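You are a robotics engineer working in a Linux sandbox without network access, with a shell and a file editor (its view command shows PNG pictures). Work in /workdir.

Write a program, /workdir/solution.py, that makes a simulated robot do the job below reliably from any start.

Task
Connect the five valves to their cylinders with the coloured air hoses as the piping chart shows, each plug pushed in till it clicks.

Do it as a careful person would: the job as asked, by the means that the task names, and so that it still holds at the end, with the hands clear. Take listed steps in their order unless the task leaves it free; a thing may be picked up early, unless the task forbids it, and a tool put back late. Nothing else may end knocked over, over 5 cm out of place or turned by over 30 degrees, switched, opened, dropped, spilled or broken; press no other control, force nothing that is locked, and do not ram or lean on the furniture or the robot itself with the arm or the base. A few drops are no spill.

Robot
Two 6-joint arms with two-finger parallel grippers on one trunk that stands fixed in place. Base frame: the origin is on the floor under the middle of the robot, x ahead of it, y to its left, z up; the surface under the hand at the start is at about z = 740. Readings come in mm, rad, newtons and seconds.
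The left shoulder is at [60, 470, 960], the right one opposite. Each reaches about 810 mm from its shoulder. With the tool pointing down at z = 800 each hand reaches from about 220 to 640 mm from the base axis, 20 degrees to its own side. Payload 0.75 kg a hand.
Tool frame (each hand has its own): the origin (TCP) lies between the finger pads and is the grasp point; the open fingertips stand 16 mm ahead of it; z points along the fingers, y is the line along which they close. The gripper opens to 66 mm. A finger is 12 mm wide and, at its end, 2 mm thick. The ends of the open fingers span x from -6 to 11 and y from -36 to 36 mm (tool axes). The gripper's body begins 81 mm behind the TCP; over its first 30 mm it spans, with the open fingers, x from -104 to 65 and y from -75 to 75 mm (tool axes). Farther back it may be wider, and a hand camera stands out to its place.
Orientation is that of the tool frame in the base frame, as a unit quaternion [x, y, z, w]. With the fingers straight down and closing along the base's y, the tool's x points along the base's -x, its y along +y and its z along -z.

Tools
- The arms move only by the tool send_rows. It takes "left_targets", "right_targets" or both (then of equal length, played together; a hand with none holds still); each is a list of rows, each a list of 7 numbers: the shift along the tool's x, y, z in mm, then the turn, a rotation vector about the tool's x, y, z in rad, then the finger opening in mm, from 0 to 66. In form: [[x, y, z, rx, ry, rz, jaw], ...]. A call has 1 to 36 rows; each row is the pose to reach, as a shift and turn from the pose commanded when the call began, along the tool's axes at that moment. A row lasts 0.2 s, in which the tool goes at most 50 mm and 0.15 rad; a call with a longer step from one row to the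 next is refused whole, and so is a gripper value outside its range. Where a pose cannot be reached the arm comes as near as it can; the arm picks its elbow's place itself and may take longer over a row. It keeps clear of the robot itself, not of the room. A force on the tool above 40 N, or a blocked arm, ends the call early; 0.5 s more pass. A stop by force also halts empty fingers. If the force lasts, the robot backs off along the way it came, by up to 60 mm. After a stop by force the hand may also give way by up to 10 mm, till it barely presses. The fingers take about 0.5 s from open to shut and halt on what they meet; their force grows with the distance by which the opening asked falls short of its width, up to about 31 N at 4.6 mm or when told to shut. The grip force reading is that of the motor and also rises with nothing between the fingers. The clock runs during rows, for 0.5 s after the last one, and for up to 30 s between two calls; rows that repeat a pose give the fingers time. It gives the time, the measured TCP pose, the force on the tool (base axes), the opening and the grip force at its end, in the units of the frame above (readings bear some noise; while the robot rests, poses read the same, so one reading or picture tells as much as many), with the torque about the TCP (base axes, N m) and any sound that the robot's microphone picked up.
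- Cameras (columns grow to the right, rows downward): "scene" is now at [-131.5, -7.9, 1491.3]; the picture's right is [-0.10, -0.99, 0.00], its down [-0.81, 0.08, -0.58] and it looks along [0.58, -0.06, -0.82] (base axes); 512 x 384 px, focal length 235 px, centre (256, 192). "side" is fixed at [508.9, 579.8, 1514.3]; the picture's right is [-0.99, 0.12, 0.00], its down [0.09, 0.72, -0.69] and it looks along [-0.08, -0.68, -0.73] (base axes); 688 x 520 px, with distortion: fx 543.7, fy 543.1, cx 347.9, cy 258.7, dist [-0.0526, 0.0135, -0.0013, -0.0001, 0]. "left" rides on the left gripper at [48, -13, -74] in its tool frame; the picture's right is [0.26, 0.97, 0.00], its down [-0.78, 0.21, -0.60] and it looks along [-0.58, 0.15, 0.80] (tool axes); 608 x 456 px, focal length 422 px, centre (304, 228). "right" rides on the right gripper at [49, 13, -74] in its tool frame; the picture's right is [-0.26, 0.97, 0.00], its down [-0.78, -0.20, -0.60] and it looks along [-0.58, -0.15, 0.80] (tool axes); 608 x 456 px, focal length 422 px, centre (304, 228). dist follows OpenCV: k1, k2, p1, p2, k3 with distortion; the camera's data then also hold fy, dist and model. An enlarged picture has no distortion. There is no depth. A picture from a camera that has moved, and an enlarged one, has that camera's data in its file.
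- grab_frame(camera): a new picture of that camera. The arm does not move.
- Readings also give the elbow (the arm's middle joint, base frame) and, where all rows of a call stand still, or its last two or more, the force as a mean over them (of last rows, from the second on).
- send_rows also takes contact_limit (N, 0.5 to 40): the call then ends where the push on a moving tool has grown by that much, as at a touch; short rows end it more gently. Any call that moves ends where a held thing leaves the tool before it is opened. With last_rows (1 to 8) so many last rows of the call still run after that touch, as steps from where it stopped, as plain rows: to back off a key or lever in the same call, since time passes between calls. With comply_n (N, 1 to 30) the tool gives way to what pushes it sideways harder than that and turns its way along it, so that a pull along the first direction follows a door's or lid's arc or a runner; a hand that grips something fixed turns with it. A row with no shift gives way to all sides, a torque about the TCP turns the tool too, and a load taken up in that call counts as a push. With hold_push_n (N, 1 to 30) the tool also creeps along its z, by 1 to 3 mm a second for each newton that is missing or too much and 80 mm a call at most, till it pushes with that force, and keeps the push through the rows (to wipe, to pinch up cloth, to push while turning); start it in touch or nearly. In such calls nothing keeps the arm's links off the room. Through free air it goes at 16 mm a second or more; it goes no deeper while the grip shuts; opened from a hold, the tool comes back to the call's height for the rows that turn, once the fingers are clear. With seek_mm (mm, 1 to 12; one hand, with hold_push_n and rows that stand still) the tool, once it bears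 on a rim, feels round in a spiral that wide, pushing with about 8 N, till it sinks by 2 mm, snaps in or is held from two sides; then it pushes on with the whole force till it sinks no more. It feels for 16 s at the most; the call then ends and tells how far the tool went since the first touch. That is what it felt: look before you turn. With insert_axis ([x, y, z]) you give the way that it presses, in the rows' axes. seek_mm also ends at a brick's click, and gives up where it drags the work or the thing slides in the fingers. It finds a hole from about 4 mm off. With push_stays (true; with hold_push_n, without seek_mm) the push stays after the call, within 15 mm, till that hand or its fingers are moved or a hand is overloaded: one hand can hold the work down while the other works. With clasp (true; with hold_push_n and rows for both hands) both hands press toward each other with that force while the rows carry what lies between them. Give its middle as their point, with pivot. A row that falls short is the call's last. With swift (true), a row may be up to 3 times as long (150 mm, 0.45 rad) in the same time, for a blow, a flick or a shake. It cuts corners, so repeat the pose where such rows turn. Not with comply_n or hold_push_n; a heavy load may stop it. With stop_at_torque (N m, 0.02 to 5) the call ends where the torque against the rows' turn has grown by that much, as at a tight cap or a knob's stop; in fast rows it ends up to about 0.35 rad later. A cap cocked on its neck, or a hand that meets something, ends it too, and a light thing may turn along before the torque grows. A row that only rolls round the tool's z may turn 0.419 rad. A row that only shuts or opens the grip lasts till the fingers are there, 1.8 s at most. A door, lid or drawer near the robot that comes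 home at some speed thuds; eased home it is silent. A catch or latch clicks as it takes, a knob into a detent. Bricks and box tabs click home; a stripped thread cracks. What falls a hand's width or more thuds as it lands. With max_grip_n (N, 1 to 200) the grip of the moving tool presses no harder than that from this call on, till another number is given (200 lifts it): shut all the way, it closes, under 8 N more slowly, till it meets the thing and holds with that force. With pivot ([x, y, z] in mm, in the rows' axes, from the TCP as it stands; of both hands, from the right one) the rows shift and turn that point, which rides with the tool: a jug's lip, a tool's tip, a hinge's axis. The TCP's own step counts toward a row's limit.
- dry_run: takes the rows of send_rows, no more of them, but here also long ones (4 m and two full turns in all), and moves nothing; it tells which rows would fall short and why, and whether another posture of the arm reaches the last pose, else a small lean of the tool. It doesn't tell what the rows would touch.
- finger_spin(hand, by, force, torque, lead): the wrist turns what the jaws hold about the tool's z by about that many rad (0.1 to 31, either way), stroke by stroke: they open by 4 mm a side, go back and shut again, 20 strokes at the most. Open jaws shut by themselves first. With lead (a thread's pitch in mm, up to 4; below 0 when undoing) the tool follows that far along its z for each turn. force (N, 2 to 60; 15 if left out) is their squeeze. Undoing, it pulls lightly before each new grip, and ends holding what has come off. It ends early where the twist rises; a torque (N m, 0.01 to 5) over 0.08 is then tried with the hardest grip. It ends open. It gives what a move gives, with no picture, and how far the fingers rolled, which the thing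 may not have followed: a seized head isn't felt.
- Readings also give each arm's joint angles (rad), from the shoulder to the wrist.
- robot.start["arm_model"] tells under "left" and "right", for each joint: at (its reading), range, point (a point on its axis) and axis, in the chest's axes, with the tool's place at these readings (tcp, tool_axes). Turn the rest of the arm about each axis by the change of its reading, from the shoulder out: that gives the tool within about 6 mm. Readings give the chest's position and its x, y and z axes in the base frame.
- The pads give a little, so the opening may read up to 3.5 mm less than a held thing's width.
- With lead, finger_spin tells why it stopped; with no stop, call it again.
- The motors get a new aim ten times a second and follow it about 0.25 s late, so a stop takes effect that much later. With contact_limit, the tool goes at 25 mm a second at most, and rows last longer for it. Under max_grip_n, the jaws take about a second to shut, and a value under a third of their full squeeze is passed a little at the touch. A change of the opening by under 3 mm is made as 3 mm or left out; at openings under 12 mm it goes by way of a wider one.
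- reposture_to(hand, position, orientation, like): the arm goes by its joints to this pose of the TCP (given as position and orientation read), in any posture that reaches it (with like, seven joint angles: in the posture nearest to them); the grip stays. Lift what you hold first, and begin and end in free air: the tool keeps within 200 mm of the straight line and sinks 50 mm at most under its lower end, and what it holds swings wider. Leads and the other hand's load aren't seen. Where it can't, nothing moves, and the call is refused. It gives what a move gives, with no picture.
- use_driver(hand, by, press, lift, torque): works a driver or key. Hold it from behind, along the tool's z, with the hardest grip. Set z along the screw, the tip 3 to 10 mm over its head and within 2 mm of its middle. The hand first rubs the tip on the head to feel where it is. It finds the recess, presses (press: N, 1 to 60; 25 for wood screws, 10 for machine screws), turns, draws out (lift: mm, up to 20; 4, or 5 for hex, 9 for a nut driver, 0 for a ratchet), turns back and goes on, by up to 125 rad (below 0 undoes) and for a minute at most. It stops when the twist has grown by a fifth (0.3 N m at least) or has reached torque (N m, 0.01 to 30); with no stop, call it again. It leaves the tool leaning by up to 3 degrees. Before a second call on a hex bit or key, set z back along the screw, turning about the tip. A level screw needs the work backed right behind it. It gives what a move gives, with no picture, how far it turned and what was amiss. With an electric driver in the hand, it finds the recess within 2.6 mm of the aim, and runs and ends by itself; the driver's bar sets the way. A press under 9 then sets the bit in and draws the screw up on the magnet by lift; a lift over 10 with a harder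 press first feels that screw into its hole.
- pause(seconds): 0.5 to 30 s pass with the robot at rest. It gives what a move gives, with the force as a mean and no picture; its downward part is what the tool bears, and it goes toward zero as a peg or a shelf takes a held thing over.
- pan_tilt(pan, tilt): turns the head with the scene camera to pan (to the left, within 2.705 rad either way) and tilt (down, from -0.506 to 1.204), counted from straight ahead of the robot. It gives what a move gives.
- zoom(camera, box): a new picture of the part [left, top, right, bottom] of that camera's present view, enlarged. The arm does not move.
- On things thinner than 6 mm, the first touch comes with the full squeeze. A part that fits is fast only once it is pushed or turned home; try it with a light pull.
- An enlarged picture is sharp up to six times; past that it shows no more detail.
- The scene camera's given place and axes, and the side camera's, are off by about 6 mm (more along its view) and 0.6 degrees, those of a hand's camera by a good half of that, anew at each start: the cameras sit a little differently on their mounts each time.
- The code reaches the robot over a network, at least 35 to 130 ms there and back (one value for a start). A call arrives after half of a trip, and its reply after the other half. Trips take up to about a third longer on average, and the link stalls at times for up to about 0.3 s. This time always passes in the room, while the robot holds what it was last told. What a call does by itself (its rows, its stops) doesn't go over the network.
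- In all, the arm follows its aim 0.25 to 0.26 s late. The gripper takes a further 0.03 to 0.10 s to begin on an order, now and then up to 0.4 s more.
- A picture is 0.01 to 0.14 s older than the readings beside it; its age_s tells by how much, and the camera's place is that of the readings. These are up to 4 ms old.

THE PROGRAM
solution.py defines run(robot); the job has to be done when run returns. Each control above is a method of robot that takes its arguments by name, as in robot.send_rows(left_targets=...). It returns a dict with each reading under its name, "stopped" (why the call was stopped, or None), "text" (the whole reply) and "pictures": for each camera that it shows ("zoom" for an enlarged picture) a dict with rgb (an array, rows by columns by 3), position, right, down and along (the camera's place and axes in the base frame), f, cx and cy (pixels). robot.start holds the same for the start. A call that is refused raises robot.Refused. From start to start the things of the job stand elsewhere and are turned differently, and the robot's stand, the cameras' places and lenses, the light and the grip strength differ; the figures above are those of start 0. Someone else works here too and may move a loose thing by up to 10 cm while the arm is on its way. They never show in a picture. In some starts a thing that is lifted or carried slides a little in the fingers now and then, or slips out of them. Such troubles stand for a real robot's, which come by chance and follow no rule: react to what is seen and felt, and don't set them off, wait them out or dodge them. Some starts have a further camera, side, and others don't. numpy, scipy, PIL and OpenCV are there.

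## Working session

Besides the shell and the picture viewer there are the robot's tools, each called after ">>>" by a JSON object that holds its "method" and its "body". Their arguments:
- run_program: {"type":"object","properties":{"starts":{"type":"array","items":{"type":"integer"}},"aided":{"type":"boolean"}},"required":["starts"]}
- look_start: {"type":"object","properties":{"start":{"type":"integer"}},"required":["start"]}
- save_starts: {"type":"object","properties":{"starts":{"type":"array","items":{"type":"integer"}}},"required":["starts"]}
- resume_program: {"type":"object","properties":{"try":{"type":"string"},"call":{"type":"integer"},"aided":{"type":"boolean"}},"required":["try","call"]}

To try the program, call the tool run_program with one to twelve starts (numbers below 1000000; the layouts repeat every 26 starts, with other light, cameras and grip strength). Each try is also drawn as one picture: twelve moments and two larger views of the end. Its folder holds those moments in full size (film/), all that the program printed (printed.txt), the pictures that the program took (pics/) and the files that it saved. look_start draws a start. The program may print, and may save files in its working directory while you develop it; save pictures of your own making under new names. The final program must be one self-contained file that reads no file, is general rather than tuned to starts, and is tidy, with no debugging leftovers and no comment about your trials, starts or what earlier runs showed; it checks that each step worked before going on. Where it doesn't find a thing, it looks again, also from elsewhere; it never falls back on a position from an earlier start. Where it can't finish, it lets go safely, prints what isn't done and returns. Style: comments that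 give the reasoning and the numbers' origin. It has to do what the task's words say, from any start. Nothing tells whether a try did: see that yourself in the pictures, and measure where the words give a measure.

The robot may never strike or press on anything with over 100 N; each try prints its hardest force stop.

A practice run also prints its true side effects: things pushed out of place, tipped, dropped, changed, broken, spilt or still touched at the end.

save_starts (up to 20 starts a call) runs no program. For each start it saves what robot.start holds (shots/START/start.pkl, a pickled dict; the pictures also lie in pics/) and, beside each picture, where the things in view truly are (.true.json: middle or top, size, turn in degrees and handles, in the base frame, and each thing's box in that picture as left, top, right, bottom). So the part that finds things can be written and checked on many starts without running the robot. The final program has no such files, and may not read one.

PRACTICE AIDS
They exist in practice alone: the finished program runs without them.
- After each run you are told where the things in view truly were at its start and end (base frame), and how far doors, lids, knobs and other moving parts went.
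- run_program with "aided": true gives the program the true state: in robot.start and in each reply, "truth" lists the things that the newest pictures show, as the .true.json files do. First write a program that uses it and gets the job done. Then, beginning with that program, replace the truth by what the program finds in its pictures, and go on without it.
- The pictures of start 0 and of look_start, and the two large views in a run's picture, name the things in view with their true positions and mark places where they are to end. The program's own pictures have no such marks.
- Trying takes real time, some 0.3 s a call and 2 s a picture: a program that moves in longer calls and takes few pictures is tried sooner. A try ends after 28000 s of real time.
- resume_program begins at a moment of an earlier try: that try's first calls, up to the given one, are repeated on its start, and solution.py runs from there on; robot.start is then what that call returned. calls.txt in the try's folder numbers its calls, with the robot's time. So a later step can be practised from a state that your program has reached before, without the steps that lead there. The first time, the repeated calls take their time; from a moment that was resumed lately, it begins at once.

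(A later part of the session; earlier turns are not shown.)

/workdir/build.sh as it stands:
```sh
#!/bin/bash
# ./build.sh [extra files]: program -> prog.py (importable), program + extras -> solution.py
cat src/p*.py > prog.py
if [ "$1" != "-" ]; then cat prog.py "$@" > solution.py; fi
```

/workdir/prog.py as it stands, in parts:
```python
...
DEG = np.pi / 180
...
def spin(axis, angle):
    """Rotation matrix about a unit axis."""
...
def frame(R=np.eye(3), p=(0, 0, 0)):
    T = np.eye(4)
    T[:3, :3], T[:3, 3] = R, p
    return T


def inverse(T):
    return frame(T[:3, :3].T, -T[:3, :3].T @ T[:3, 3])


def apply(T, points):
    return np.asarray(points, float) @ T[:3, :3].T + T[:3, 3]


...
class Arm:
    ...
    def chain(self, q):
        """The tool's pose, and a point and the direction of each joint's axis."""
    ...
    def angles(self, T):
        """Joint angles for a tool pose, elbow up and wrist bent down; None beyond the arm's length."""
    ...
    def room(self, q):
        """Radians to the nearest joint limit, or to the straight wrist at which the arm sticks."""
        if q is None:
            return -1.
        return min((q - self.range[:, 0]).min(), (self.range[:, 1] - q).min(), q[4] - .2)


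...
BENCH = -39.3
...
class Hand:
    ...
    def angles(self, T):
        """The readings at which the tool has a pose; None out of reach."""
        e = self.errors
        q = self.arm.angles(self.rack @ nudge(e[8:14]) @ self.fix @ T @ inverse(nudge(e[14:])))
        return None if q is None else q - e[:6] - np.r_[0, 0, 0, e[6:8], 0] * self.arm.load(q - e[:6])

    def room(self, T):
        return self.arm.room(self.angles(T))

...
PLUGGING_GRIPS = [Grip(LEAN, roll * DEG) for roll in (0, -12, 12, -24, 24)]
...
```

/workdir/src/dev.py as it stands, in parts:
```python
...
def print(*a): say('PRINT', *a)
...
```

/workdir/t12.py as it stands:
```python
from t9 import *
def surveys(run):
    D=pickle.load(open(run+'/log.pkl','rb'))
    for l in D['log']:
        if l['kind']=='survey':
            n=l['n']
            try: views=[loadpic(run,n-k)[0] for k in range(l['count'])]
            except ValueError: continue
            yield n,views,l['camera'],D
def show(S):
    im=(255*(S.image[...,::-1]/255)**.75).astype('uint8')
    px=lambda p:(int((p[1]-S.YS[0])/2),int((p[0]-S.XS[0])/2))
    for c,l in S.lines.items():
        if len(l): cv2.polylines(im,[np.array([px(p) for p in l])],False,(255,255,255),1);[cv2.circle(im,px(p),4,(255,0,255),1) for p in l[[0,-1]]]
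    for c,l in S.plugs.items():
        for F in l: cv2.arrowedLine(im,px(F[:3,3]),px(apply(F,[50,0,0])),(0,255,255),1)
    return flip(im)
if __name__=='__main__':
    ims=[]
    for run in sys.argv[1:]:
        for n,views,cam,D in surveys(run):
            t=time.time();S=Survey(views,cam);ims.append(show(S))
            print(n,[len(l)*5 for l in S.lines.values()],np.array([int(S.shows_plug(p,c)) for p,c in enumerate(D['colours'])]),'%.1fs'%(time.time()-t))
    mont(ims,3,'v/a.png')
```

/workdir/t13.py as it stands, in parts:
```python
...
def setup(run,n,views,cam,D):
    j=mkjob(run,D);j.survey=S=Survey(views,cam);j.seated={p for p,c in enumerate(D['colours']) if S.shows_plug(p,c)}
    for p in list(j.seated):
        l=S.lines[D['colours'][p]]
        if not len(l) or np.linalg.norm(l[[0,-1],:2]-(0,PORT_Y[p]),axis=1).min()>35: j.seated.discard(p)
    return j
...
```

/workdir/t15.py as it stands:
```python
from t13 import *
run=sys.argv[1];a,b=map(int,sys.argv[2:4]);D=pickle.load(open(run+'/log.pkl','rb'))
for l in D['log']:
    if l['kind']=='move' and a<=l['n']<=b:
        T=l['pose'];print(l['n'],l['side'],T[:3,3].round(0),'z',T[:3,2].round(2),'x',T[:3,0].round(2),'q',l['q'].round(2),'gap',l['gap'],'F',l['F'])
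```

View /workdir/v/a.png

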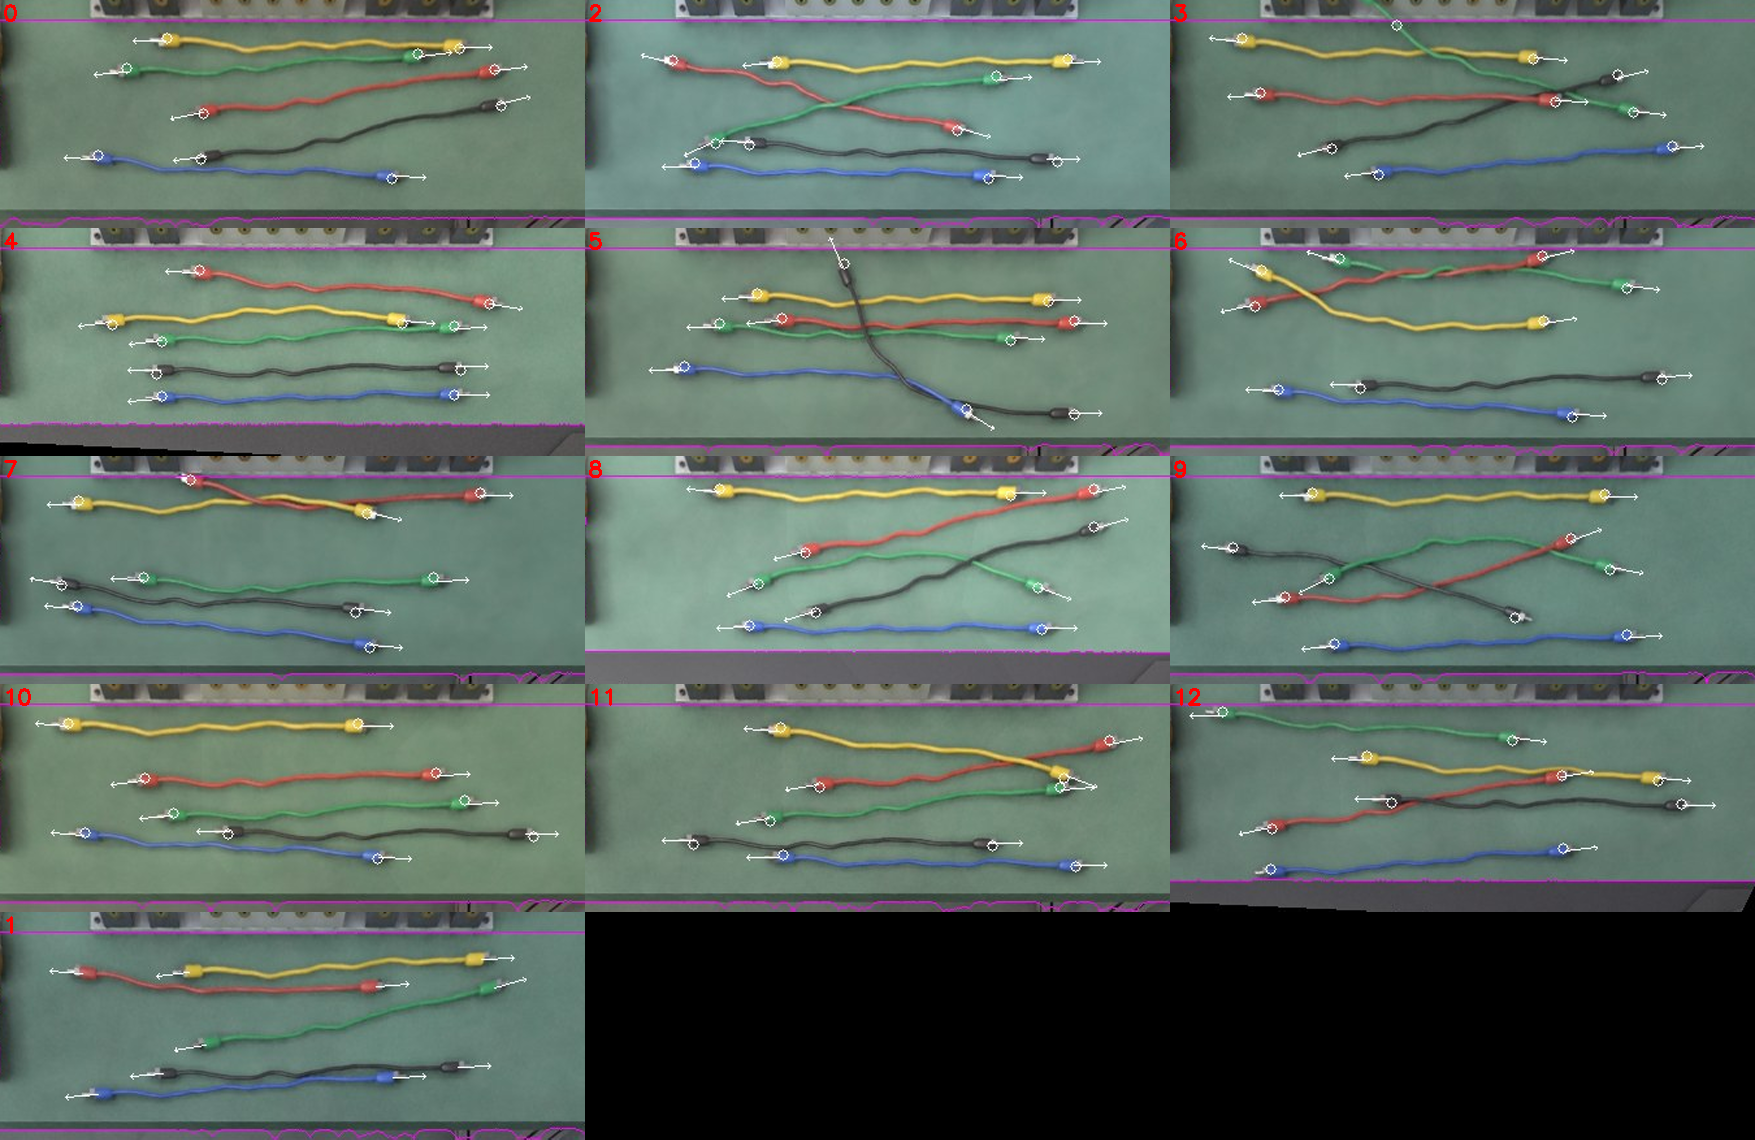

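```bash
cd /workdir && sed -n '/# ---- choosing what to do/,/# ---- doing it/p' old/src_022/p7_job.py | head -130; for s in 0 2 3 4 7 8 9 10 11; do echo "== $s" $(grep -E "TAKE|SEATED" runs/022_start$s/dev.txt | awk '{ if ($3=="SEATED") printf "* "; else printf "%s:%s%s ", $5,$7,($0~/BARE/?"b":"") }' | cut -c1-330); done
```

```text
    # ---- choosing what to do

    def ports(self, colour):
        return [port for port, c in enumerate(self.colours) if c == colour]

    def loose_ends(self, colour):
        """For each empty port of a hose: the port, its plug (None if that does not show), and the line from there."""
        line, ports = self.survey.lines[colour], self.ports(colour)
        if len(line) < 12:
            return []
        # The ends are shared out so that the hose does not cross itself, unless one is seated already.
        taken = [port for port in ports if port in self.seated]
        nearness = [-np.linalg.norm(end - PORT_Y[taken[0]] * Y) * (1 if taken[0] == ports[0] else -1) if taken else end[1]
                    for end in line[[0, -1]]]
        lines = (line, line[::-1]) if nearness[0] > nearness[1] else (line[::-1], line)
        ends = []
        for port, line in zip(ports, lines):
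            plugs = [plug for plug in self.survey.plugs[colour]
                     if taken or np.diff(np.linalg.norm(line[[0, -1]] - plug[:3, 3], axis=1)) > 0]
            ends += [(port, plugs[0] if plugs else None, line)] * (port not in taken)
        return ends

    def crowding(self, colour, plug):
        return self.survey.crowding(plug, set(COLOURS) - {colour})

    def direct(self, colour, port, plug, spare=0.):
        """The step that takes a plug straight to its port, or None."""
        steps = []
        for hand, cost in self.reachers[port]:
            grip = best_grip(PLUGGING_GRIPS, hand, plug, self.survey, spare)
            if grip:
                steps.append(Step(cost + grip[0], colour, port, hand, grip[1], plug, False, None))
        return cheapest(steps)

    def moving(self, colour, port, handle, ahead=0.):
        """The step that lays a plug where it can be gripped for its port, or None.

        The handle is the plug itself, or a place on the hose with the plug so many mm ahead of it.
        """
        grips = [(grip.cost(hand, handle, self.survey), hand, grip) for hand in self.hands
                 for grip in (HOSE_GRIPS if ahead else MOVING_GRIPS)]
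        grips = sorted((g for g in grips if g[0] is not None), key=lambda g: g[0])[:8]
        # From a seated plug the hose runs straight for some 85 mm before it bends.
        anchors = [(-90, PORT_Y[p], LYING) for p in self.ports(colour) if p in self.seated]
        reach = .88 * (HOSE_LENGTH - 85 - ahead)
        places = []
        for x, dy, turn in itertools.product(range(-115, -206, -30), range(-200, 201, 40), range(-150, 151, 25)):
            place = frame(spin(Z, heading(handle) + turn * DEG), (x, handle[1, 3] + dy, LYING))
            plug, way = place @ frame(p=.9 * ahead * X), np.linalg.norm(place[:3, 3] - handle[:3, 3])
            if (grips and way > min(35 + 20 * self.tries[port], 100) and abs(heading(place)) < 115 * DEG
                    and self.survey.value(self.survey.foreign, plug[None, :3, 3]) > 50
                    and all(.45 * reach < np.linalg.norm(place[:3, 3] - anchor) < reach for anchor in anchors)):
                # A turn is dear, since the hose springs most of the way back.
                places.append((way / 4 + abs(turn) + 100 * self.crowding(colour, plug), place, plug))
        for cost, place, plug in sorted(places, key=lambda p: p[0])[:120]:
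            onward = self.direct(colour, port, plug, 8)
            if onward and onward.cost < 40:
                for grip_cost, hand, grip in grips:
                    if grip.cost(hand, place, self.survey) is not None:
                        return Step(40 + cost / 2 + grip_cost, colour, port, hand, grip, handle, ahead > 0, place)
        return None

    def tugging(self, colour, port, line):
        """The step that frees a plug by its hose: from under others, off the rack or up over the bench's edge."""
        hidden = np.clip(HOSE_LENGTH - 5 * len(line), 0, 180)
        handles = []
        for i in range(10, min(len(line) - 20, 50), 3):
            way = line[i - 3] - line[i + 3]
            handle = frame(spin(Z, np.arctan2(way[1], way[0])), line[i]) @ frame(p=-GRIP * X)
            # Near the rack a hose may hang in the air, where the head camera misplaces it.
            handles.append((5 * i + 300 * self.crowding(colour, handle) + 2 * max(0, line[i, 0] + 60), handle, 5 * i))
        handles = [h for h in sorted(handles, key=lambda h: h[0])
                   if any(best_grip(HOSE_GRIPS, hand, h[1], self.survey) for hand in self.hands)]
        skip = min(self.stuck[port] // 4, len(handles) // 2)  # another place for each round of setbacks
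        for cost, handle, along in handles[skip:skip + 4]:
            step = self.moving(colour, port, handle, along + hidden)
            if step:
                return step._replace(cost=step.cost + 100)
        return None

    def step_for(self, colour, port, plug, line):
        """The plainest step for one end; setbacks lead on to the more roundabout ones."""
        crowding = 0 if plug is None else self.crowding(colour, plug)
        ways = [lambda: plug is not None and self.direct(colour, port, plug),
                lambda: plug is not None and self.moving(colour, port, plug),
                lambda: self.tugging(colour, port, line)]
        first = (0, 2 if crowding > .5 else 0, 1, 2)[self.stuck[port] % 4]
        step = next(filter(None, (way() for way in ways[first:] + ways[:first])), None)
        return step and step._replace(cost=step.cost + 25 * (port in VALVES) + 100 * crowding + 30 * self.stuck[port])

    def next_step(self):
        """The hose to work on, and the cheapest way to get on with it.

        A hose that is begun is finished, unless a loose one covers its plug. Otherwise the one nearest
        the rack comes first, since the loops of connected hoses would trap it. Its outer port comes
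        first, which pulls the other end toward the arm that needs it.
        """
        self.reachers = [[(hand, way[0]) for hand in self.hands
                          if (way := port_roll(hand, inverse(PLUGGING_GRIPS[0].tool), port))]
                         if port not in self.seated else [] for port in range(len(PORTS))]
        ends = {colour: ends for colour in COLOURS if (ends := self.loose_ends(colour))}

        def urgency(colour):
            begun = colour == self.last_colour or len(ends[colour]) == 1
            covered = min(self.survey.crowding(frame(p=line[0]) if plug is None else plug, set(ends) - {colour})
                          for _, plug, line in ends[colour])
            tries = sum(self.tries[port] for port, _, _ in ends[colour])
            return -self.survey.lines[colour][:, 0].mean() - 300 * begun + 400 * covered ** 2 + 100 * max(0, tries - 3)

        for colour in sorted(ends, key=urgency):
            step = cheapest(self.step_for(colour, *end) for end in ends[colour])
            if step:
                return step
        return None

    # ---- doing it
== 0 yellow:2 yellow:2 NOTES.md build.sh cal15.pkl cal15b.pkl e6.py e7.py e8.py e9.py ed.py fing3.py kid.py kin.py last.py lib1.py mfit.py mk.sh mont.py old pics plugs15.pkl pobs.pkl prog.py racks15.pkl rod.py runs sfm.pkl sfm.py shots solution.py src start0 start0_model.py t1.py t10.py t11.py t12.py t13.py t14.py t15.py t16.py t17.py t2.py t3.py t4.py t5.py t6.py t7.py t8.py t9.py util.py v views0.pkl vis.py yellow:C NOTES.md build.sh cal15.pkl cal15b.pkl e6.py e7.py e8.py e9.py ed.py fing3.py kid.py kin.py last.py lib1.py mfit.py mk.sh mont.py old pics plugs15.pkl pobs.pkl prog.py racks15.pkl rod.py runs sfm.pkl sfm.py shots solution.py src start0 start0_model.py t1.py t10.py t11.py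 t12.py t13.py t14.py t15.py t16.py t17.py t2.py t3.py t4.py t5.py t6.py t7.py t8.py t9.py util.py v views0.pkl vis.py green:4 NOTES.md build.sh cal15.pkl cal15b.pkl e6.py e7.py e8.py e9.py ed.py fing3.py kid.py kin.py last.py lib1.py mfit.py mk.sh mont.py old pics plugs15.pkl pobs.pkl prog.py racks15.pkl rod.py runs sfm.pkl sfm.py shots solution.py src start0 start0_model.py t1.py t10.py t11.py t12.py t13.py t14.py t15.py t16.py t17.py t2.py t3.py t4.py t5.py t6.py t7.py t8.py t9.py util.py v views0.pkl vis.py green:E NOTES.md build.sh cal15.pkl cal15b.pkl e6.py e7.py e8.py e9.py ed.py fing3.py kid.py kin.py last.py lib1.py mfit.py mk.sh mont.py old pics plugs15.pkl pobs.pkl prog.py racks15.pkl rod.py runs sfm.pkl sfm.py shots solution.py src start0 start0_model.py t1.py t10.py t11.py t12.py t13.py t14.py t15.py t16.py t17.py t2.py t3.py t4.py t5.py t6.py t7.py t8.py t9.py util.py v views0.pkl vis.py red:1 red:1 NOTES.md build.sh cal15.pkl cal15b.pkl e6.py e7.py e8.py e9.py ed.py fing3.py kid.py kin.py last.py lib1.py mfit.py mk.sh mont.py old pics plugs15.pkl pobs.pkl prog.py racks15.pkl rod.py runs sfm.pkl sfm.py shots solution.py src start0 start0_model.py t1.py t10.py t11.py t12.py t13.py t14.py t15.py t16.py t17.py t2.py t3.py t4.py t5.py t6.py t7.py t8.py t9.py util.py v views0.pkl vis.py red:A red:Ab red:A NOTES.md build.sh cal15.pkl cal15b.pkl e6.py e7.py e8.py e9.py ed.py fing3.py kid.py kin.py last.py lib1.py mfit.py mk.sh mont.py old pics plugs15.pkl pobs.pkl prog.py racks15.pkl rod.py runs sfm.pkl sfm.py shots solution.py src start0 start0_model.py t1.py t10.py t11.py t12.py t13.py t14.py t15.py t16.py t17.py t2.py t3.py t4.py t5.py t6.py t7.py t8.py t9.py util.py v views0.pkl vis.py black:[-131.7 NOTES.md build.sh cal15.pkl cal15b.pkl e6.py e7.py e8.py e9.py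 ed.py fing3.py kid.py kin.py last.py lib1.py mfit.py mk.sh mont.py old pics plugs15.pkl pobs.pkl prog.py racks15.pkl rod.py runs sfm.pkl sfm.py shots solution.py src start0 start0_model.py t1.py t10.py t11.py t12.py t13.py t14.py t15.py t16.py t17.py t2.py t3.py t4.py t5.py t6.py t7.py t8.py t9.py util.py v views0.pkl vis.py black:D NOTES.md build.sh cal15.pkl cal15b.pkl e6.py e7.py e8.py e9.py ed.py fing3.py kid.py kin.py last.py lib1.py mfit.py mk.sh mont.py old pics plugs15.pkl pobs.pkl prog.py racks15.pkl rod.py runs sfm.pkl sfm.py shots solution.py src start0 start0_model.py t1.py t10.py t11.py t12.py t13.py t14.py t15.py t16.py t17.py t2.py t3.py t4.py t5.py t6.py t7.py t8.py t9.py util.py v views0.pkl vis.py blue:3 NOTES.md build.sh cal15.pkl cal15b.pkl e6.py e7.py e8.py e9.py ed.py fing3.py kid.py kin.py last.py lib1.py mfit.py mk.sh mont.py old pics plugs15.pkl pobs.pkl prog.py racks15.pkl rod.py runs sfm.pkl sfm.py shots solution.py src start0 start0_model.py t1.py t10.py t11.py t12.py t13.py t14.py t15.py t16.py t17.py t2.py t3.py t4.py t5.py t6.py t7.py t8.py t9.py util.py v views0.pkl vis.py blue:B NOTES.md build.sh cal15.pkl cal15b.pkl e6.py e7.py e8.py e9.py ed.py fing3.py kid.py kin.py last.py lib1.py mfit.py mk.sh mont.py old pics plugs15.pkl pobs.pkl prog.py racks15.pkl rod.py runs sfm.pkl sfm.py shots solution.py src start0 start0_model.py t1.py t10.py t11.py t12.py t13.py t14.py t15.py t16.py t17.py t2.py t3.py t4.py t5.py t6.py t7.py t8.py t9.py util.py v views0.pkl vis.py
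== 2 yellow:C NOTES.md build.sh cal15.pkl cal15b.pkl e6.py e7.py e8.py e9.py ed.py fing3.py kid.py kin.py last.py lib1.py mfit.py mk.sh mont.py old pics plugs15.pkl pobs.pkl prog.py racks15.pkl rod.py runs sfm.pkl sfm.py shots solution.py src start0 start0_model.py t1.py t10.py t11.py t12.py t13.py t14.py t15.py t16.py t17.py t2.py t3.py t4.py t5.py t6.py t7.py t8.py t9.py util.py v views0.pkl vis.py yellow:2 NOTES.md build.sh cal15.pkl cal15b.pkl e6.py e7.py e8.py e9.py ed.py fing3.py kid.py kin.py last.py lib1.py mfit.py mk.sh mont.py old pics plugs15.pkl pobs.pkl prog.py racks15.pkl rod.py runs sfm.pkl sfm.py shots solution.py src start0 start0_model.py t1.py t10.py t11.py t12.py t13.py t14.py t15.py t16.py t17.py t2.py t3.py t4.py t5.py t6.py t7.py t8.py t9.py util.py v views0.pkl vis.py red:1 NOTES.md build.sh cal15.pkl cal15b.pkl e6.py e7.py e8.py e9.py ed.py fing3.py kid.py kin.py last.py lib1.py mfit.py mk.sh mont.py old pics plugs15.pkl pobs.pkl prog.py racks15.pkl rod.py runs sfm.pkl sfm.py shots solution.py src start0 start0_model.py t1.py t10.py t11.py t12.py t13.py t14.py t15.py t16.py t17.py t2.py t3.py t4.py t5.py t6.py t7.py t8.py t9.py util.py v views0.pkl vis.py red:A NOTES.md build.sh cal15.pkl cal15b.pkl e6.py e7.py e8.py e9.py ed.py fing3.py kid.py kin.py last.py lib1.py mfit.py mk.sh mont.py old pics plugs15.pkl pobs.pkl prog.py racks15.pkl rod.py runs sfm.pkl sfm.py shots solution.py src start0 start0_model.py t1.py t10.py t11.py t12.py t13.py t14.py t15.py t16.py t17.py t2.py t3.py t4.py t5.py t6.py t7.py t8.py t9.py util.py v views0.pkl vis.py green:4 NOTES.md build.sh cal15.pkl cal15b.pkl e6.py e7.py e8.py e9.py ed.py fing3.py kid.py kin.py last.py lib1.py mfit.py mk.sh mont.py old pics plugs15.pkl pobs.pkl prog.py racks15.pkl rod.py runs sfm.pkl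 sfm.py shots solution.py src start0 start0_model.py t1.py t10.py t11.py t12.py t13.py t14.py t15.py t16.py t17.py t2.py t3.py t4.py t5.py t6.py t7.py t8.py t9.py util.py v views0.pkl vis.py green:E green:E NOTES.md build.sh cal15.pkl cal15b.pkl e6.py e7.py e8.py e9.py ed.py fing3.py kid.py kin.py last.py lib1.py mfit.py mk.sh mont.py old pics plugs15.pkl pobs.pkl prog.py racks15.pkl rod.py runs sfm.pkl sfm.py shots solution.py src start0 start0_model.py t1.py t10.py t11.py t12.py t13.py t14.py t15.py t16.py t17.py t2.py t3.py t4.py t5.py t6.py t7.py t8.py t9.py util.py v views0.pkl vis.py black:[-217.8 NOTES.md build.sh cal15.pkl cal15b.pkl e6.py e7.py e8.py e9.py ed.py fing3.py kid.py kin.py last.py lib1.py mfit.py mk.sh mont.py old pics plugs15.pkl pobs.pkl prog.py racks15.pkl rod.py runs sfm.pkl sfm.py shots solution.py src start0 start0_model.py t1.py t10.py t11.py t12.py t13.py t14.py t15.py t16.py t17.py t2.py t3.py t4.py t5.py t6.py t7.py t8.py t9.py util.py v views0.pkl vis.py black:D NOTES.md build.sh cal15.pkl cal15b.pkl e6.py e7.py e8.py e9.py ed.py fing3.py kid.py kin.py last.py lib1.py mfit.py mk.sh mont.py old pics plugs15.pkl pobs.pkl prog.py racks15.pkl rod.py runs sfm.pkl sfm.py shots solution.py src start0 start0_model.py t1.py t10.py t11.py t12.py t13.py t14.py t15.py t16.py t17.py t2.py t3.py t4.py t5.py t6.py t7.py t8.py t9.py util.py v views0.pkl vis.py blue:3 NOTES.md build.sh cal15.pkl cal15b.pkl e6.py e7.py e8.py e9.py ed.py fing3.py kid.py kin.py last.py lib1.py mfit.py mk.sh mont.py old pics plugs15.pkl pobs.pkl prog.py racks15.pkl rod.py runs sfm.pkl sfm.py shots solution.py src start0 start0_model.py t1.py t10.py t11.py t12.py t13.py t14.py t15.py t16.py t17.py t2.py t3.py t4.py t5.py t6.py t7.py t8.py t9.py util.py v views0.pkl vis.py blue:B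 NOTES.md build.sh cal15.pkl cal15b.pkl e6.py e7.py e8.py e9.py ed.py fing3.py kid.py kin.py last.py lib1.py mfit.py mk.sh mont.py old pics plugs15.pkl pobs.pkl prog.py racks15.pkl rod.py runs sfm.pkl sfm.py shots solution.py src start0 start0_model.py t1.py t10.py t11.py t12.py t13.py t14.py t15.py t16.py t17.py t2.py t3.py t4.py t5.py t6.py t7.py t8.py t9.py util.py v views0.pkl vis.py
== 3 yellow:2 yellow:2 NOTES.md build.sh cal15.pkl cal15b.pkl e6.py e7.py e8.py e9.py ed.py fing3.py kid.py kin.py last.py lib1.py mfit.py mk.sh mont.py old pics plugs15.pkl pobs.pkl prog.py racks15.pkl rod.py runs sfm.pkl sfm.py shots solution.py src start0 start0_model.py t1.py t10.py t11.py t12.py t13.py t14.py t15.py t16.py t17.py t2.py t3.py t4.py t5.py t6.py t7.py t8.py t9.py util.py v views0.pkl vis.py yellow:Cb yellow:C NOTES.md build.sh cal15.pkl cal15b.pkl e6.py e7.py e8.py e9.py ed.py fing3.py kid.py kin.py last.py lib1.py mfit.py mk.sh mont.py old pics plugs15.pkl pobs.pkl prog.py racks15.pkl rod.py runs sfm.pkl sfm.py shots solution.py src start0 start0_model.py t1.py t10.py t11.py t12.py t13.py t14.py t15.py t16.py t17.py t2.py t3.py t4.py t5.py t6.py t7.py t8.py t9.py util.py v views0.pkl vis.py green:4 green:4 green:4 green:4 NOTES.md build.sh cal15.pkl cal15b.pkl e6.py e7.py e8.py e9.py ed.py fing3.py kid.py kin.py last.py lib1.py mfit.py mk.sh mont.py old pics plugs15.pkl pobs.pkl prog.py racks15.pkl rod.py runs sfm.pkl sfm.py shots solution.py src start0 start0_model.py t1.py t10.py t11.py t12.py t13.py t14.py t15.py t16.py t17.py t2.py t3.py t4.py t5.py t6.py t7.py t8.py t9.py util.py v views0.pkl vis.py green:E NOTES.md build.sh cal15.pkl cal15b.pkl e6.py e7.py e8.py e9.py ed.py fing3.py kid.py kin.py last.py lib1.py mfit.py mk.sh mont.py old pics plugs15.pkl pobs.pkl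 prog.py racks15.pkl rod.py runs sfm.pkl sfm.py shots solution.py src start0 start0_model.py t1.py t10.py t11.py t12.py t13.py t14.py t15.py t16.py t17.py t2.py t3.py t4.py t5.py t6.py t7.py t8.py t9.py util.py v views0.pkl vis.py red:A NOTES.md build.sh cal15.pkl cal15b.pkl e6.py e7.py e8.py e9.py ed.py fing3.py kid.py kin.py last.py lib1.py mfit.py mk.sh mont.py old pics plugs15.pkl pobs.pkl prog.py racks15.pkl rod.py runs sfm.pkl sfm.py shots solution.py src start0 start0_model.py t1.py t10.py t11.py t12.py t13.py t14.py t15.py t16.py t17.py t2.py t3.py t4.py t5.py t6.py t7.py t8.py t9.py util.py v views0.pkl vis.py red:1 NOTES.md build.sh cal15.pkl cal15b.pkl e6.py e7.py e8.py e9.py ed.py fing3.py kid.py kin.py last.py lib1.py mfit.py mk.sh mont.py old pics plugs15.pkl pobs.pkl prog.py racks15.pkl rod.py runs sfm.pkl sfm.py shots solution.py src start0 start0_model.py t1.py t10.py t11.py t12.py t13.py t14.py t15.py t16.py t17.py t2.py t3.py t4.py t5.py t6.py t7.py t8.py t9.py util.py v views0.pkl vis.py black:[ NOTES.md build.sh cal15.pkl cal15b.pkl e6.py e7.py e8.py e9.py ed.py fing3.py kid.py kin.py last.py lib1.py mfit.py mk.sh mont.py old pics plugs15.pkl pobs.pkl prog.py racks15.pkl rod.py runs sfm.pkl sfm.py shots solution.py src start0 start0_model.py t1.py t10.py t11.py t12.py t13.py t14.py t15.py t16.py t17.py t2.py t3.py t4.py t5.py t6.py t7.py t8.py t9.py util.py v views0.pkl vis.py black:D NOTES.md build.sh cal15.pkl cal15b.pkl e6.py e7.py e8.py e9.py ed.py fing3.py kid.py kin.py last.py lib1.py mfit.py mk.sh mont.py old pics plugs15.pkl pobs.pkl prog.py racks15.pkl rod.py runs sfm.pkl sfm.py shots solution.py src start0 start0_model.py t1.py t10.py t11.py t12.py t13.py t14.py t15.py t16.py t17.py t2.py t3.py t4.py t5.py t6.py t7.py t8.py t9.py util.py v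 views0.pkl vis.py blue:3 NOTES.md build.sh cal15.pkl cal15b.pkl e6.py e7.py e8.py e9.py ed.py fing3.py kid.py kin.py last.py lib1.py mfit.py mk.sh mont.py old pics plugs15.pkl pobs.pkl prog.py racks15.pkl rod.py runs sfm.pkl sfm.py shots solution.py src start0 start0_model.py t1.py t10.py t11.py t12.py t13.py t14.py t15.py t16.py t17.py t2.py t3.py t4.py t5.py t6.py t7.py t8.py t9.py util.py v views0.pkl vis.py blue:B blue:B NOTES.md build.sh cal15.pkl cal15b.pkl e6.py e7.py e8.py e9.py ed.py fing3.py kid.py kin.py last.py lib1.py mfit.py mk.sh mont.py old pics plugs15.pkl pobs.pkl prog.py racks15.pkl rod.py runs sfm.pkl sfm.py shots solution.py src start0 start0_model.py t1.py t10.py t11.py t12.py t13.py t14.py t15.py t16.py t17.py t2.py t3.py t4.py t5.py t6.py t7.py t8.py t9.py util.py v views0.pkl vis.py
< truncated lines 120-123 >
... e7.py e8.py e9.py ed.py fing3.py kid.py kin.py last.py lib1.py mfit.py mk.sh mont.py old pics plugs15.pkl pobs.pkl prog.py racks15.pkl rod.py runs sfm.pkl sfm.py shots solution.py src start0 start0_model.py t1.py t10.py t11.py t12.py t13.py t14.py t15.py t16.py t17.py t2.py t3.py t4.py t5.py t6.py t7.py t8.py t9.py util.py v views0.pkl vis.py black:D NOTES.md build.sh cal15.pkl cal15b.pkl e6.py e7.py e8.py e9.py ed.py fing3.py kid.py kin.py last.py lib1.py mfit.py mk.sh mont.py old pics plugs15.pkl pobs.pkl prog.py racks15.pkl rod.py runs sfm.pkl sfm.py shots solution.py src start0 start0_model.py t1.py t10.py t11.py t12.py t13.py t14.py t15.py t16.py t17.py t2.py t3.py t4.py t5.py t6.py t7.py t8.py t9.py util.py v views0.pkl vis.py green:E NOTES.md build.sh cal15.pkl cal15b.pkl e6.py e7.py e8.py e9.py ed.py fing3.py kid.py kin.py last.py lib1.py mfit.py mk.sh mont.py old pics plugs15.pkl pobs.pkl prog.py racks15.pkl rod.py runs sfm.pkl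 sfm.py shots solution.py src start0 start0_model.py t1.py t10.py t11.py t12.py t13.py t14.py t15.py t16.py t17.py t2.py t3.py t4.py t5.py t6.py t7.py t8.py t9.py util.py v views0.pkl vis.py black:[-241.3 NOTES.md build.sh cal15.pkl cal15b.pkl e6.py e7.py e8.py e9.py ed.py fing3.py kid.py kin.py last.py lib1.py mfit.py mk.sh mont.py old pics plugs15.pkl pobs.pkl prog.py racks15.pkl rod.py runs sfm.pkl sfm.py shots solution.py src start0 start0_model.py t1.py t10.py t11.py t12.py t13.py t14.py t15.py t16.py t17.py t2.py t3.py t4.py t5.py t6.py t7.py t8.py t9.py util.py v views0.pkl vis.py red:A red:1b red:1 red:1 NOTES.md build.sh cal15.pkl cal15b.pkl e6.py e7.py e8.py e9.py ed.py fing3.py kid.py kin.py last.py lib1.py mfit.py mk.sh mont.py old pics plugs15.pkl pobs.pkl prog.py racks15.pkl rod.py runs sfm.pkl sfm.py shots solution.py src start0 start0_model.py t1.py t10.py t11.py t12.py t13.py t14.py t15.py t16.py t17.py t2.py t3.py t4.py t5.py t6.py t7.py t8.py t9.py util.py v views0.pkl vis.py blue:3 NOTES.md build.sh cal15.pkl cal15b.pkl e6.py e7.py e8.py e9.py ed.py fing3.py kid.py kin.py last.py lib1.py mfit.py mk.sh mont.py old pics plugs15.pkl pobs.pkl prog.py racks15.pkl rod.py runs sfm.pkl sfm.py shots solution.py src start0 start0_model.py t1.py t10.py t11.py t12.py t13.py t14.py t15.py t16.py t17.py t2.py t3.py t4.py t5.py t6.py t7.py t8.py t9.py util.py v views0.pkl vis.py blue:B NOTES.md build.sh cal15.pkl cal15b.pkl e6.py e7.py e8.py e9.py ed.py fing3.py kid.py kin.py last.py lib1.py mfit.py mk.sh mont.py old pics plugs15.pkl pobs.pkl prog.py racks15.pkl rod.py runs sfm.pkl sfm.py shots solution.py src start0 start0_model.py t1.py t10.py t11.py t12.py t13.py t14.py t15.py t16.py t17.py t2.py t3.py t4.py t5.py t6.py t7.py t8.py t9.py util.py v views0.pkl vis.py
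== 10 yellow:2 yellow:2 NOTES.md build.sh cal15.pkl cal15b.pkl e6.py e7.py e8.py e9.py ed.py fing3.py kid.py kin.py last.py lib1.py mfit.py mk.sh mont.py old pics plugs15.pkl pobs.pkl prog.py racks15.pkl rod.py runs sfm.pkl sfm.py shots solution.py src start0 start0_model.py t1.py t10.py t11.py t12.py t13.py t14.py t15.py t16.py t17.py t2.py t3.py t4.py t5.py t6.py t7.py t8.py t9.py util.py v views0.pkl vis.py yellow:C NOTES.md build.sh cal15.pkl cal15b.pkl e6.py e7.py e8.py e9.py ed.py fing3.py kid.py kin.py last.py lib1.py mfit.py mk.sh mont.py old pics plugs15.pkl pobs.pkl prog.py racks15.pkl rod.py runs sfm.pkl sfm.py shots solution.py src start0 start0_model.py t1.py t10.py t11.py t12.py t13.py t14.py t15.py t16.py t17.py t2.py t3.py t4.py t5.py t6.py t7.py t8.py t9.py util.py v views0.pkl vis.py red:1 red:A NOTES.md build.sh cal15.pkl cal15b.pkl e6.py e7.py e8.py e9.py ed.py fing3.py kid.py kin.py last.py lib1.py mfit.py mk.sh mont.py old pics plugs15.pkl pobs.pkl prog.py racks15.pkl rod.py runs sfm.pkl sfm.py shots solution.py src start0 start0_model.py t1.py t10.py t11.py t12.py t13.py t14.py t15.py t16.py t17.py t2.py t3.py t4.py t5.py t6.py t7.py t8.py t9.py util.py v views0.pkl vis.py red:1 red:1 NOTES.md build.sh cal15.pkl cal15b.pkl e6.py e7.py e8.py e9.py ed.py fing3.py kid.py kin.py last.py lib1.py mfit.py mk.sh mont.py old pics plugs15.pkl pobs.pkl prog.py racks15.pkl rod.py runs sfm.pkl sfm.py shots solution.py src start0 start0_model.py t1.py t10.py t11.py t12.py t13.py t14.py t15.py t16.py t17.py t2.py t3.py t4.py t5.py t6.py t7.py t8.py t9.py util.py v views0.pkl vis.py green:4 NOTES.md build.sh cal15.pkl cal15b.pkl e6.py e7.py e8.py e9.py ed.py fing3.py kid.py kin.py last.py lib1.py mfit.py mk.sh mont.py old pics plugs15.pkl pobs.pkl prog.py racks15.pkl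 rod.py runs sfm.pkl sfm.py shots solution.py src start0 start0_model.py t1.py t10.py t11.py t12.py t13.py t14.py t15.py t16.py t17.py t2.py t3.py t4.py t5.py t6.py t7.py t8.py t9.py util.py v views0.pkl vis.py green:E NOTES.md build.sh cal15.pkl cal15b.pkl e6.py e7.py e8.py e9.py ed.py fing3.py kid.py kin.py last.py lib1.py mfit.py mk.sh mont.py old pics plugs15.pkl pobs.pkl prog.py racks15.pkl rod.py runs sfm.pkl sfm.py shots solution.py src start0 start0_model.py t1.py t10.py t11.py t12.py t13.py t14.py t15.py t16.py t17.py t2.py t3.py t4.py t5.py t6.py t7.py t8.py t9.py util.py v views0.pkl vis.py black:[-202.9 black:D NOTES.md build.sh cal15.pkl cal15b.pkl e6.py e7.py e8.py e9.py ed.py fing3.py kid.py kin.py last.py lib1.py mfit.py mk.sh mont.py old pics plugs15.pkl pobs.pkl prog.py racks15.pkl rod.py runs sfm.pkl sfm.py shots solution.py src start0 start0_model.py t1.py t10.py t11.py t12.py t13.py t14.py t15.py t16.py t17.py t2.py t3.py t4.py t5.py t6.py t7.py t8.py t9.py util.py v views0.pkl vis.py black:[-226.2 NOTES.md build.sh cal15.pkl cal15b.pkl e6.py e7.py e8.py e9.py ed.py fing3.py kid.py kin.py last.py lib1.py mfit.py mk.sh mont.py old pics plugs15.pkl pobs.pkl prog.py racks15.pkl rod.py runs sfm.pkl sfm.py shots solution.py src start0 start0_model.py t1.py t10.py t11.py t12.py t13.py t14.py t15.py t16.py t17.py t2.py t3.py t4.py t5.py t6.py t7.py t8.py t9.py util.py v views0.pkl vis.py blue:3 NOTES.md build.sh cal15.pkl cal15b.pkl e6.py e7.py e8.py e9.py ed.py fing3.py kid.py kin.py last.py lib1.py mfit.py mk.sh mont.py old pics plugs15.pkl pobs.pkl prog.py racks15.pkl rod.py runs sfm.pkl sfm.py shots solution.py src start0 start0_model.py t1.py t10.py t11.py t12.py t13.py t14.py t15.py t16.py t17.py t2.py t3.py t4.py t5.py t6.py t7.py t8.py t9.py util.py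 v views0.pkl vis.py blue:B blue:Bb blue:Bb blue:Bb blue:Bb blue:Bb blue:Bb blue:Bb blue:Bb blue:Bb blue:Bb blue:Bb blue:Bb blue:Bb blue:Bb blue:Bb blue:Bb blue:Bb blue:Bb blue:Bb blue:Bb blue:Bb blue:Bb blue:Bb blue:Bb blu
== 11 yellow:C NOTES.md build.sh cal15.pkl cal15b.pkl e6.py e7.py e8.py e9.py ed.py fing3.py kid.py kin.py last.py lib1.py mfit.py mk.sh mont.py old pics plugs15.pkl pobs.pkl prog.py racks15.pkl rod.py runs sfm.pkl sfm.py shots solution.py src start0 start0_model.py t1.py t10.py t11.py t12.py t13.py t14.py t15.py t16.py t17.py t2.py t3.py t4.py t5.py t6.py t7.py t8.py t9.py util.py v views0.pkl vis.py yellow:2 NOTES.md build.sh cal15.pkl cal15b.pkl e6.py e7.py e8.py e9.py ed.py fing3.py kid.py kin.py last.py lib1.py mfit.py mk.sh mont.py old pics plugs15.pkl pobs.pkl prog.py racks15.pkl rod.py runs sfm.pkl sfm.py shots solution.py src start0 start0_model.py t1.py t10.py t11.py t12.py t13.py t14.py t15.py t16.py t17.py t2.py t3.py t4.py t5.py t6.py t7.py t8.py t9.py util.py v views0.pkl vis.py red:A NOTES.md build.sh cal15.pkl cal15b.pkl e6.py e7.py e8.py e9.py ed.py fing3.py kid.py kin.py last.py lib1.py mfit.py mk.sh mont.py old pics plugs15.pkl pobs.pkl prog.py racks15.pkl rod.py runs sfm.pkl sfm.py shots solution.py src start0 start0_model.py t1.py t10.py t11.py t12.py t13.py t14.py t15.py t16.py t17.py t2.py t3.py t4.py t5.py t6.py t7.py t8.py t9.py util.py v views0.pkl vis.py red:1 NOTES.md build.sh cal15.pkl cal15b.pkl e6.py e7.py e8.py e9.py ed.py fing3.py kid.py kin.py last.py lib1.py mfit.py mk.sh mont.py old pics plugs15.pkl pobs.pkl prog.py racks15.pkl rod.py runs sfm.pkl sfm.py shots solution.py src start0 start0_model.py t1.py t10.py t11.py t12.py t13.py t14.py t15.py t16.py t17.py t2.py t3.py t4.py t5.py t6.py t7.py t8.py t9.py util.py v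 views0.pkl vis.py green:4 NOTES.md build.sh cal15.pkl cal15b.pkl e6.py e7.py e8.py e9.py ed.py fing3.py kid.py kin.py last.py lib1.py mfit.py mk.sh mont.py old pics plugs15.pkl pobs.pkl prog.py racks15.pkl rod.py runs sfm.pkl sfm.py shots solution.py src start0 start0_model.py t1.py t10.py t11.py t12.py t13.py t14.py t15.py t16.py t17.py t2.py t3.py t4.py t5.py t6.py t7.py t8.py t9.py util.py v views0.pkl vis.py green:E NOTES.md build.sh cal15.pkl cal15b.pkl e6.py e7.py e8.py e9.py ed.py fing3.py kid.py kin.py last.py lib1.py mfit.py mk.sh mont.py old pics plugs15.pkl pobs.pkl prog.py racks15.pkl rod.py runs sfm.pkl sfm.py shots solution.py src start0 start0_model.py t1.py t10.py t11.py t12.py t13.py t14.py t15.py t16.py t17.py t2.py t3.py t4.py t5.py t6.py t7.py t8.py t9.py util.py v views0.pkl vis.py black:[-216.8 NOTES.md build.sh cal15.pkl cal15b.pkl e6.py e7.py e8.py e9.py ed.py fing3.py kid.py kin.py last.py lib1.py mfit.py mk.sh mont.py old pics plugs15.pkl pobs.pkl prog.py racks15.pkl rod.py runs sfm.pkl sfm.py shots solution.py src start0 start0_model.py t1.py t10.py t11.py t12.py t13.py t14.py t15.py t16.py t17.py t2.py t3.py t4.py t5.py t6.py t7.py t8.py t9.py util.py v views0.pkl vis.py black:D NOTES.md build.sh cal15.pkl cal15b.pkl e6.py e7.py e8.py e9.py ed.py fing3.py kid.py kin.py last.py lib1.py mfit.py mk.sh mont.py old pics plugs15.pkl pobs.pkl prog.py racks15.pkl rod.py runs sfm.pkl sfm.py shots solution.py src start0 start0_model.py t1.py t10.py t11.py t12.py t13.py t14.py t15.py t16.py t17.py t2.py t3.py t4.py t5.py t6.py t7.py t8.py t9.py util.py v views0.pkl vis.py blue:3 NOTES.md build.sh cal15.pkl cal15b.pkl e6.py e7.py e8.py e9.py ed.py fing3.py kid.py kin.py last.py lib1.py mfit.py mk.sh mont.py old pics plugs15.pkl pobs.pkl prog.py racks15.pkl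 rod.py runs sfm.pkl sfm.py shots solution.py src start0 start0_model.py t1.py t10.py t11.py t12.py t13.py t14.py t15.py t16.py t17.py t2.py t3.py t4.py t5.py t6.py t7.py t8.py t9.py util.py v views0.pkl vis.py blue:Bb blue:3 blue:3 NOTES.md build.sh cal15.pkl cal15b.pkl e6.py e7.py e8.py e9.py ed.py fing3.py kid.py kin.py last.py lib1.py mfit.py mk.sh mont.py old pics plugs15.pkl pobs.pkl prog.py racks15.pkl rod.py runs sfm.pkl sfm.py shots solution.py src start0 start0_model.py t1.py t10.py t11.py t12.py t13.py t14.py t15.py t16.py t17.py t2.py t3.py t4.py t5.py t6.py t7.py t8.py t9.py util.py v views0.pkl vis.py blue:Bb blue:Bb blue:Bb blue:Bb blue:Bb blue:B NOTES.md build.sh cal15.pkl cal15b.pkl e6.py e7.py e8.py e9.py ed.py fing3.py kid.py kin.py last.py lib1.py mfit.py mk.sh mont.py old pics plugs15.pkl pobs.pkl prog.py racks15.pkl rod.py runs sfm.pkl sfm.py shots solution.py src start0 start0_model.py t1.py t10.py t11.py t12.py t13.py t14.py t15.py t16.py t17.py t2.py t3.py t4.py t5.py t6.py t7.py t8.py t9.py util.py v views0.pkl vis.py
```

```bash
cd /workdir && ./build.sh - && cat > t18.py <<'E'
from t13 import *
for run in ('runs/023_start0','runs/023_start8','runs/022_start4'):
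    n,views,cam,D=next(iter(surveys(run)));j=setup(run,n,views,cam,D);held=inverse(PLUGGING_GRIPS[0].tool)
    print(run,j.hands[0].rack[:3,3].round(),'right end',j.survey.right_end)
    for h in j.hands:
        s=h.sign;out=[]
        def info(x,y,z,yaw,pitch=0):
            T=frame(spin(Z,yaw*DEG)@spin(Y,pitch*DEG),(x,y,BENCH+z))@inverse(held);q=h.angles(T)
            if q is None: return '   none    '
            e=apply(inverse(h.rack),h.arm.chain(q)[1][2]);return '%5.2f e%4.0f'%(h.arm.room(q),e[1])
        for x,y,z,yaw in [(-170,400,490,90),(-120,400,490,90),(-170,460,490,90),(-70,300,490,0),(-170,200,490,-80),(-170,140,490,-80),(-170,80,490,-80),(-170,0,400,-80),(-170,-40,300,-80),(-170,-40,200,-80),(-170,0,200,-50),(-130,0,150,-45),(-130,80,150,-45)]:
            out.append('(%d %d %d %d) %s |%s'%(x,s*y,z,s*yaw,info(x,s*y,z,s*yaw),info(x,s*y,z,s*yaw,15)[:5]))
        print(h.side);[print('   ','  '.join(out[i:i+4])) for i in range(0,len(out),4)]
E
python3 t18.py; python3 t15.py runs/023_start8 321 324 | cut -c1-150
```

```text
runs/023_start0 [534. -26. 779.] right end -554.0
left
    (-170 400 490 90) -0.20 e 411 |-0.19  (-120 400 490 90)    none     |   no  (-170 460 490 90) -0.07 e 449 |-0.07  (-70 300 490 0)  0.76 e 457 | 0.33
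    (-170 200 490 -80)  0.69 e 469 | 0.35  (-170 140 490 -80)  0.72 e 437 |   no  (-170 80 490 -80)  0.65 e 389 |   no  (-170 0 400 -80)  0.81 e 357 |   no
    (-170 -40 300 -80)  0.74 e 336 | 0.42  (-170 -40 200 -80)  0.46 e 326 | 0.53  (-170 0 200 -50)  0.31 e 344 | 0.69  (-130 0 150 -45)  0.24 e 319 | 0.57
    (-130 80 150 -45)  0.08 e 368 | 0.50
right
    (-170 -400 490 -90) -0.11 e-389 |-0.12  (-120 -400 490 -90) -0.14 e-365 |-0.24  (-170 -460 490 -90)  0.01 e-415 |-0.02  (-70 -300 490 0)  0.80 e-424 | 0.39
    (-170 -200 490 80)  0.58 e-429 | 0.31  (-170 -140 490 80)  0.65 e-409 | 0.29  (-170 -80 490 80)  0.67 e-376 |   no  (-170 0 400 80)  0.99 e-347 | 0.54
    (-170 40 300 80)  0.72 e-322 | 0.73  (-170 40 200 80)  0.45 e-306 | 0.71  (-170 0 200 50)  0.24 e-326 | 0.66  (-130 0 150 45)  0.15 e-298 | 0.57
    (-130 -80 150 45)  0.03 e-344 | 0.45
runs/023_start8 [486. -35. 779.] right end -554.0
left
    (-170 400 490 90) -0.24 e 443 |-0.20  (-120 400 490 90) -0.24 e 418 |-0.23  (-170 460 490 90) -0.13 e 477 |-0.10  (-70 300 490 0)  0.71 e 486 | 0.37
    (-170 200 490 -80)  0.69 e 496 | 0.38  (-170 140 490 -80)  0.74 e 466 | 0.33  (-170 80 490 -80)  0.73 e 423 |   no  (-170 0 400 -80)  0.93 e 385 | 0.27
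    (-170 -40 300 -80)  0.70 e 359 | 0.63  (-170 -40 200 -80)  0.42 e 344 | 0.64  (-170 0 200 -50)  0.33 e 361 | 0.73  (-130 0 150 -45)  0.25 e 335 | 0.65
    (-130 80 150 -45)  0.10 e 385 | 0.49
right
    (-170 -400 490 -90) -0.08 e-414 |-0.06  (-120 -400 490 -90) -0.06 e-393 |-0.07  (-170 -460 490 -90)  0.04 e-432 | 0.03  (-70 -300 490 0)  0.81 e-445 | 0.47
    (-170 -200 490 80)  0.63 e-444 | 0.40  (-170 -140 490 80)  0.73 e-432 | 0.42  (-170 -80 490 80)  0.77 e-404 | 0.38  (-170 0 400 80)  0.90 e-373 | 0.70
    (-170 40 300 80)  0.60 e-344 | 0.90  (-170 40 200 80)  0.33 e-323 | 0.68  (-170 0 200 50)  0.20 e-343 | 0.59  (-130 0 150 45)  0.10 e-310 | 0.48
    (-130 -80 150 45) -0.03 e-360 | 0.37
runs/022_start4 [480. -31. 779.] right end -552.0
left
    (-170 400 490 90) -0.21 e 441 |-0.16  (-120 400 490 90) -0.20 e 417 |-0.19  (-170 460 490 90) -0.10 e 476 |-0.07  (-70 300 490 0)  0.74 e 485 | 0.41
    (-170 200 490 -80)  0.74 e 495 | 0.42  (-170 140 490 -80)  0.78 e 465 | 0.38  (-170 80 490 -80)  0.77 e 421 |   no  (-170 0 400 -80)  0.94 e 383 | 0.37
    (-170 -40 300 -80)  0.66 e 356 | 0.64  (-170 -40 200 -80)  0.38 e 340 | 0.65  (-170 0 200 -50)  0.30 e 357 | 0.70  (-130 0 150 -45)  0.22 e 330 | 0.61
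    (-130 80 150 -45)  0.08 e 381 | 0.45
right
    (-170 -400 490 -90) -0.11 e-414 |-0.08  (-120 -400 490 -90) -0.08 e-392 |-0.09  (-170 -460 490 -90)  0.01 e-434 | 0.01  (-70 -300 490 0)  0.79 e-447 | 0.45
    (-170 -200 490 80)  0.62 e-447 | 0.38  (-170 -140 490 80)  0.71 e-433 | 0.39  (-170 -80 490 80)  0.75 e-403 | 0.35  (-170 0 400 80)  0.93 e-371 | 0.67
    (-170 40 300 80)  0.63 e-342 | 0.87  (-170 40 200 80)  0.35 e-321 | 0.71  (-170 0 200 50)  0.22 e-342 | 0.61  (-130 0 150 45)  0.13 e-309 | 0.51
    (-130 -80 150 45) -0.01 e-358 | 0.39
322 right [-229. -266.  451.] z [ 0.64 -0.03 -0.76] x [-0.76 -0.05 -0.64] q [ 1.18 -0.47  1.6  -0.61  1.7   0.94] gap 13.9 F [1.5, 18.6, 3.5]
324 right [-225. -265.  454.] z [ 0.65 -0.01 -0.76] x [-0.76 -0.06 -0.64] q [ 1.16 -0.47  1.59 -0.6   1.68  0.91] gap 13.9 F [-0.4, 0.7, 1.0]
```

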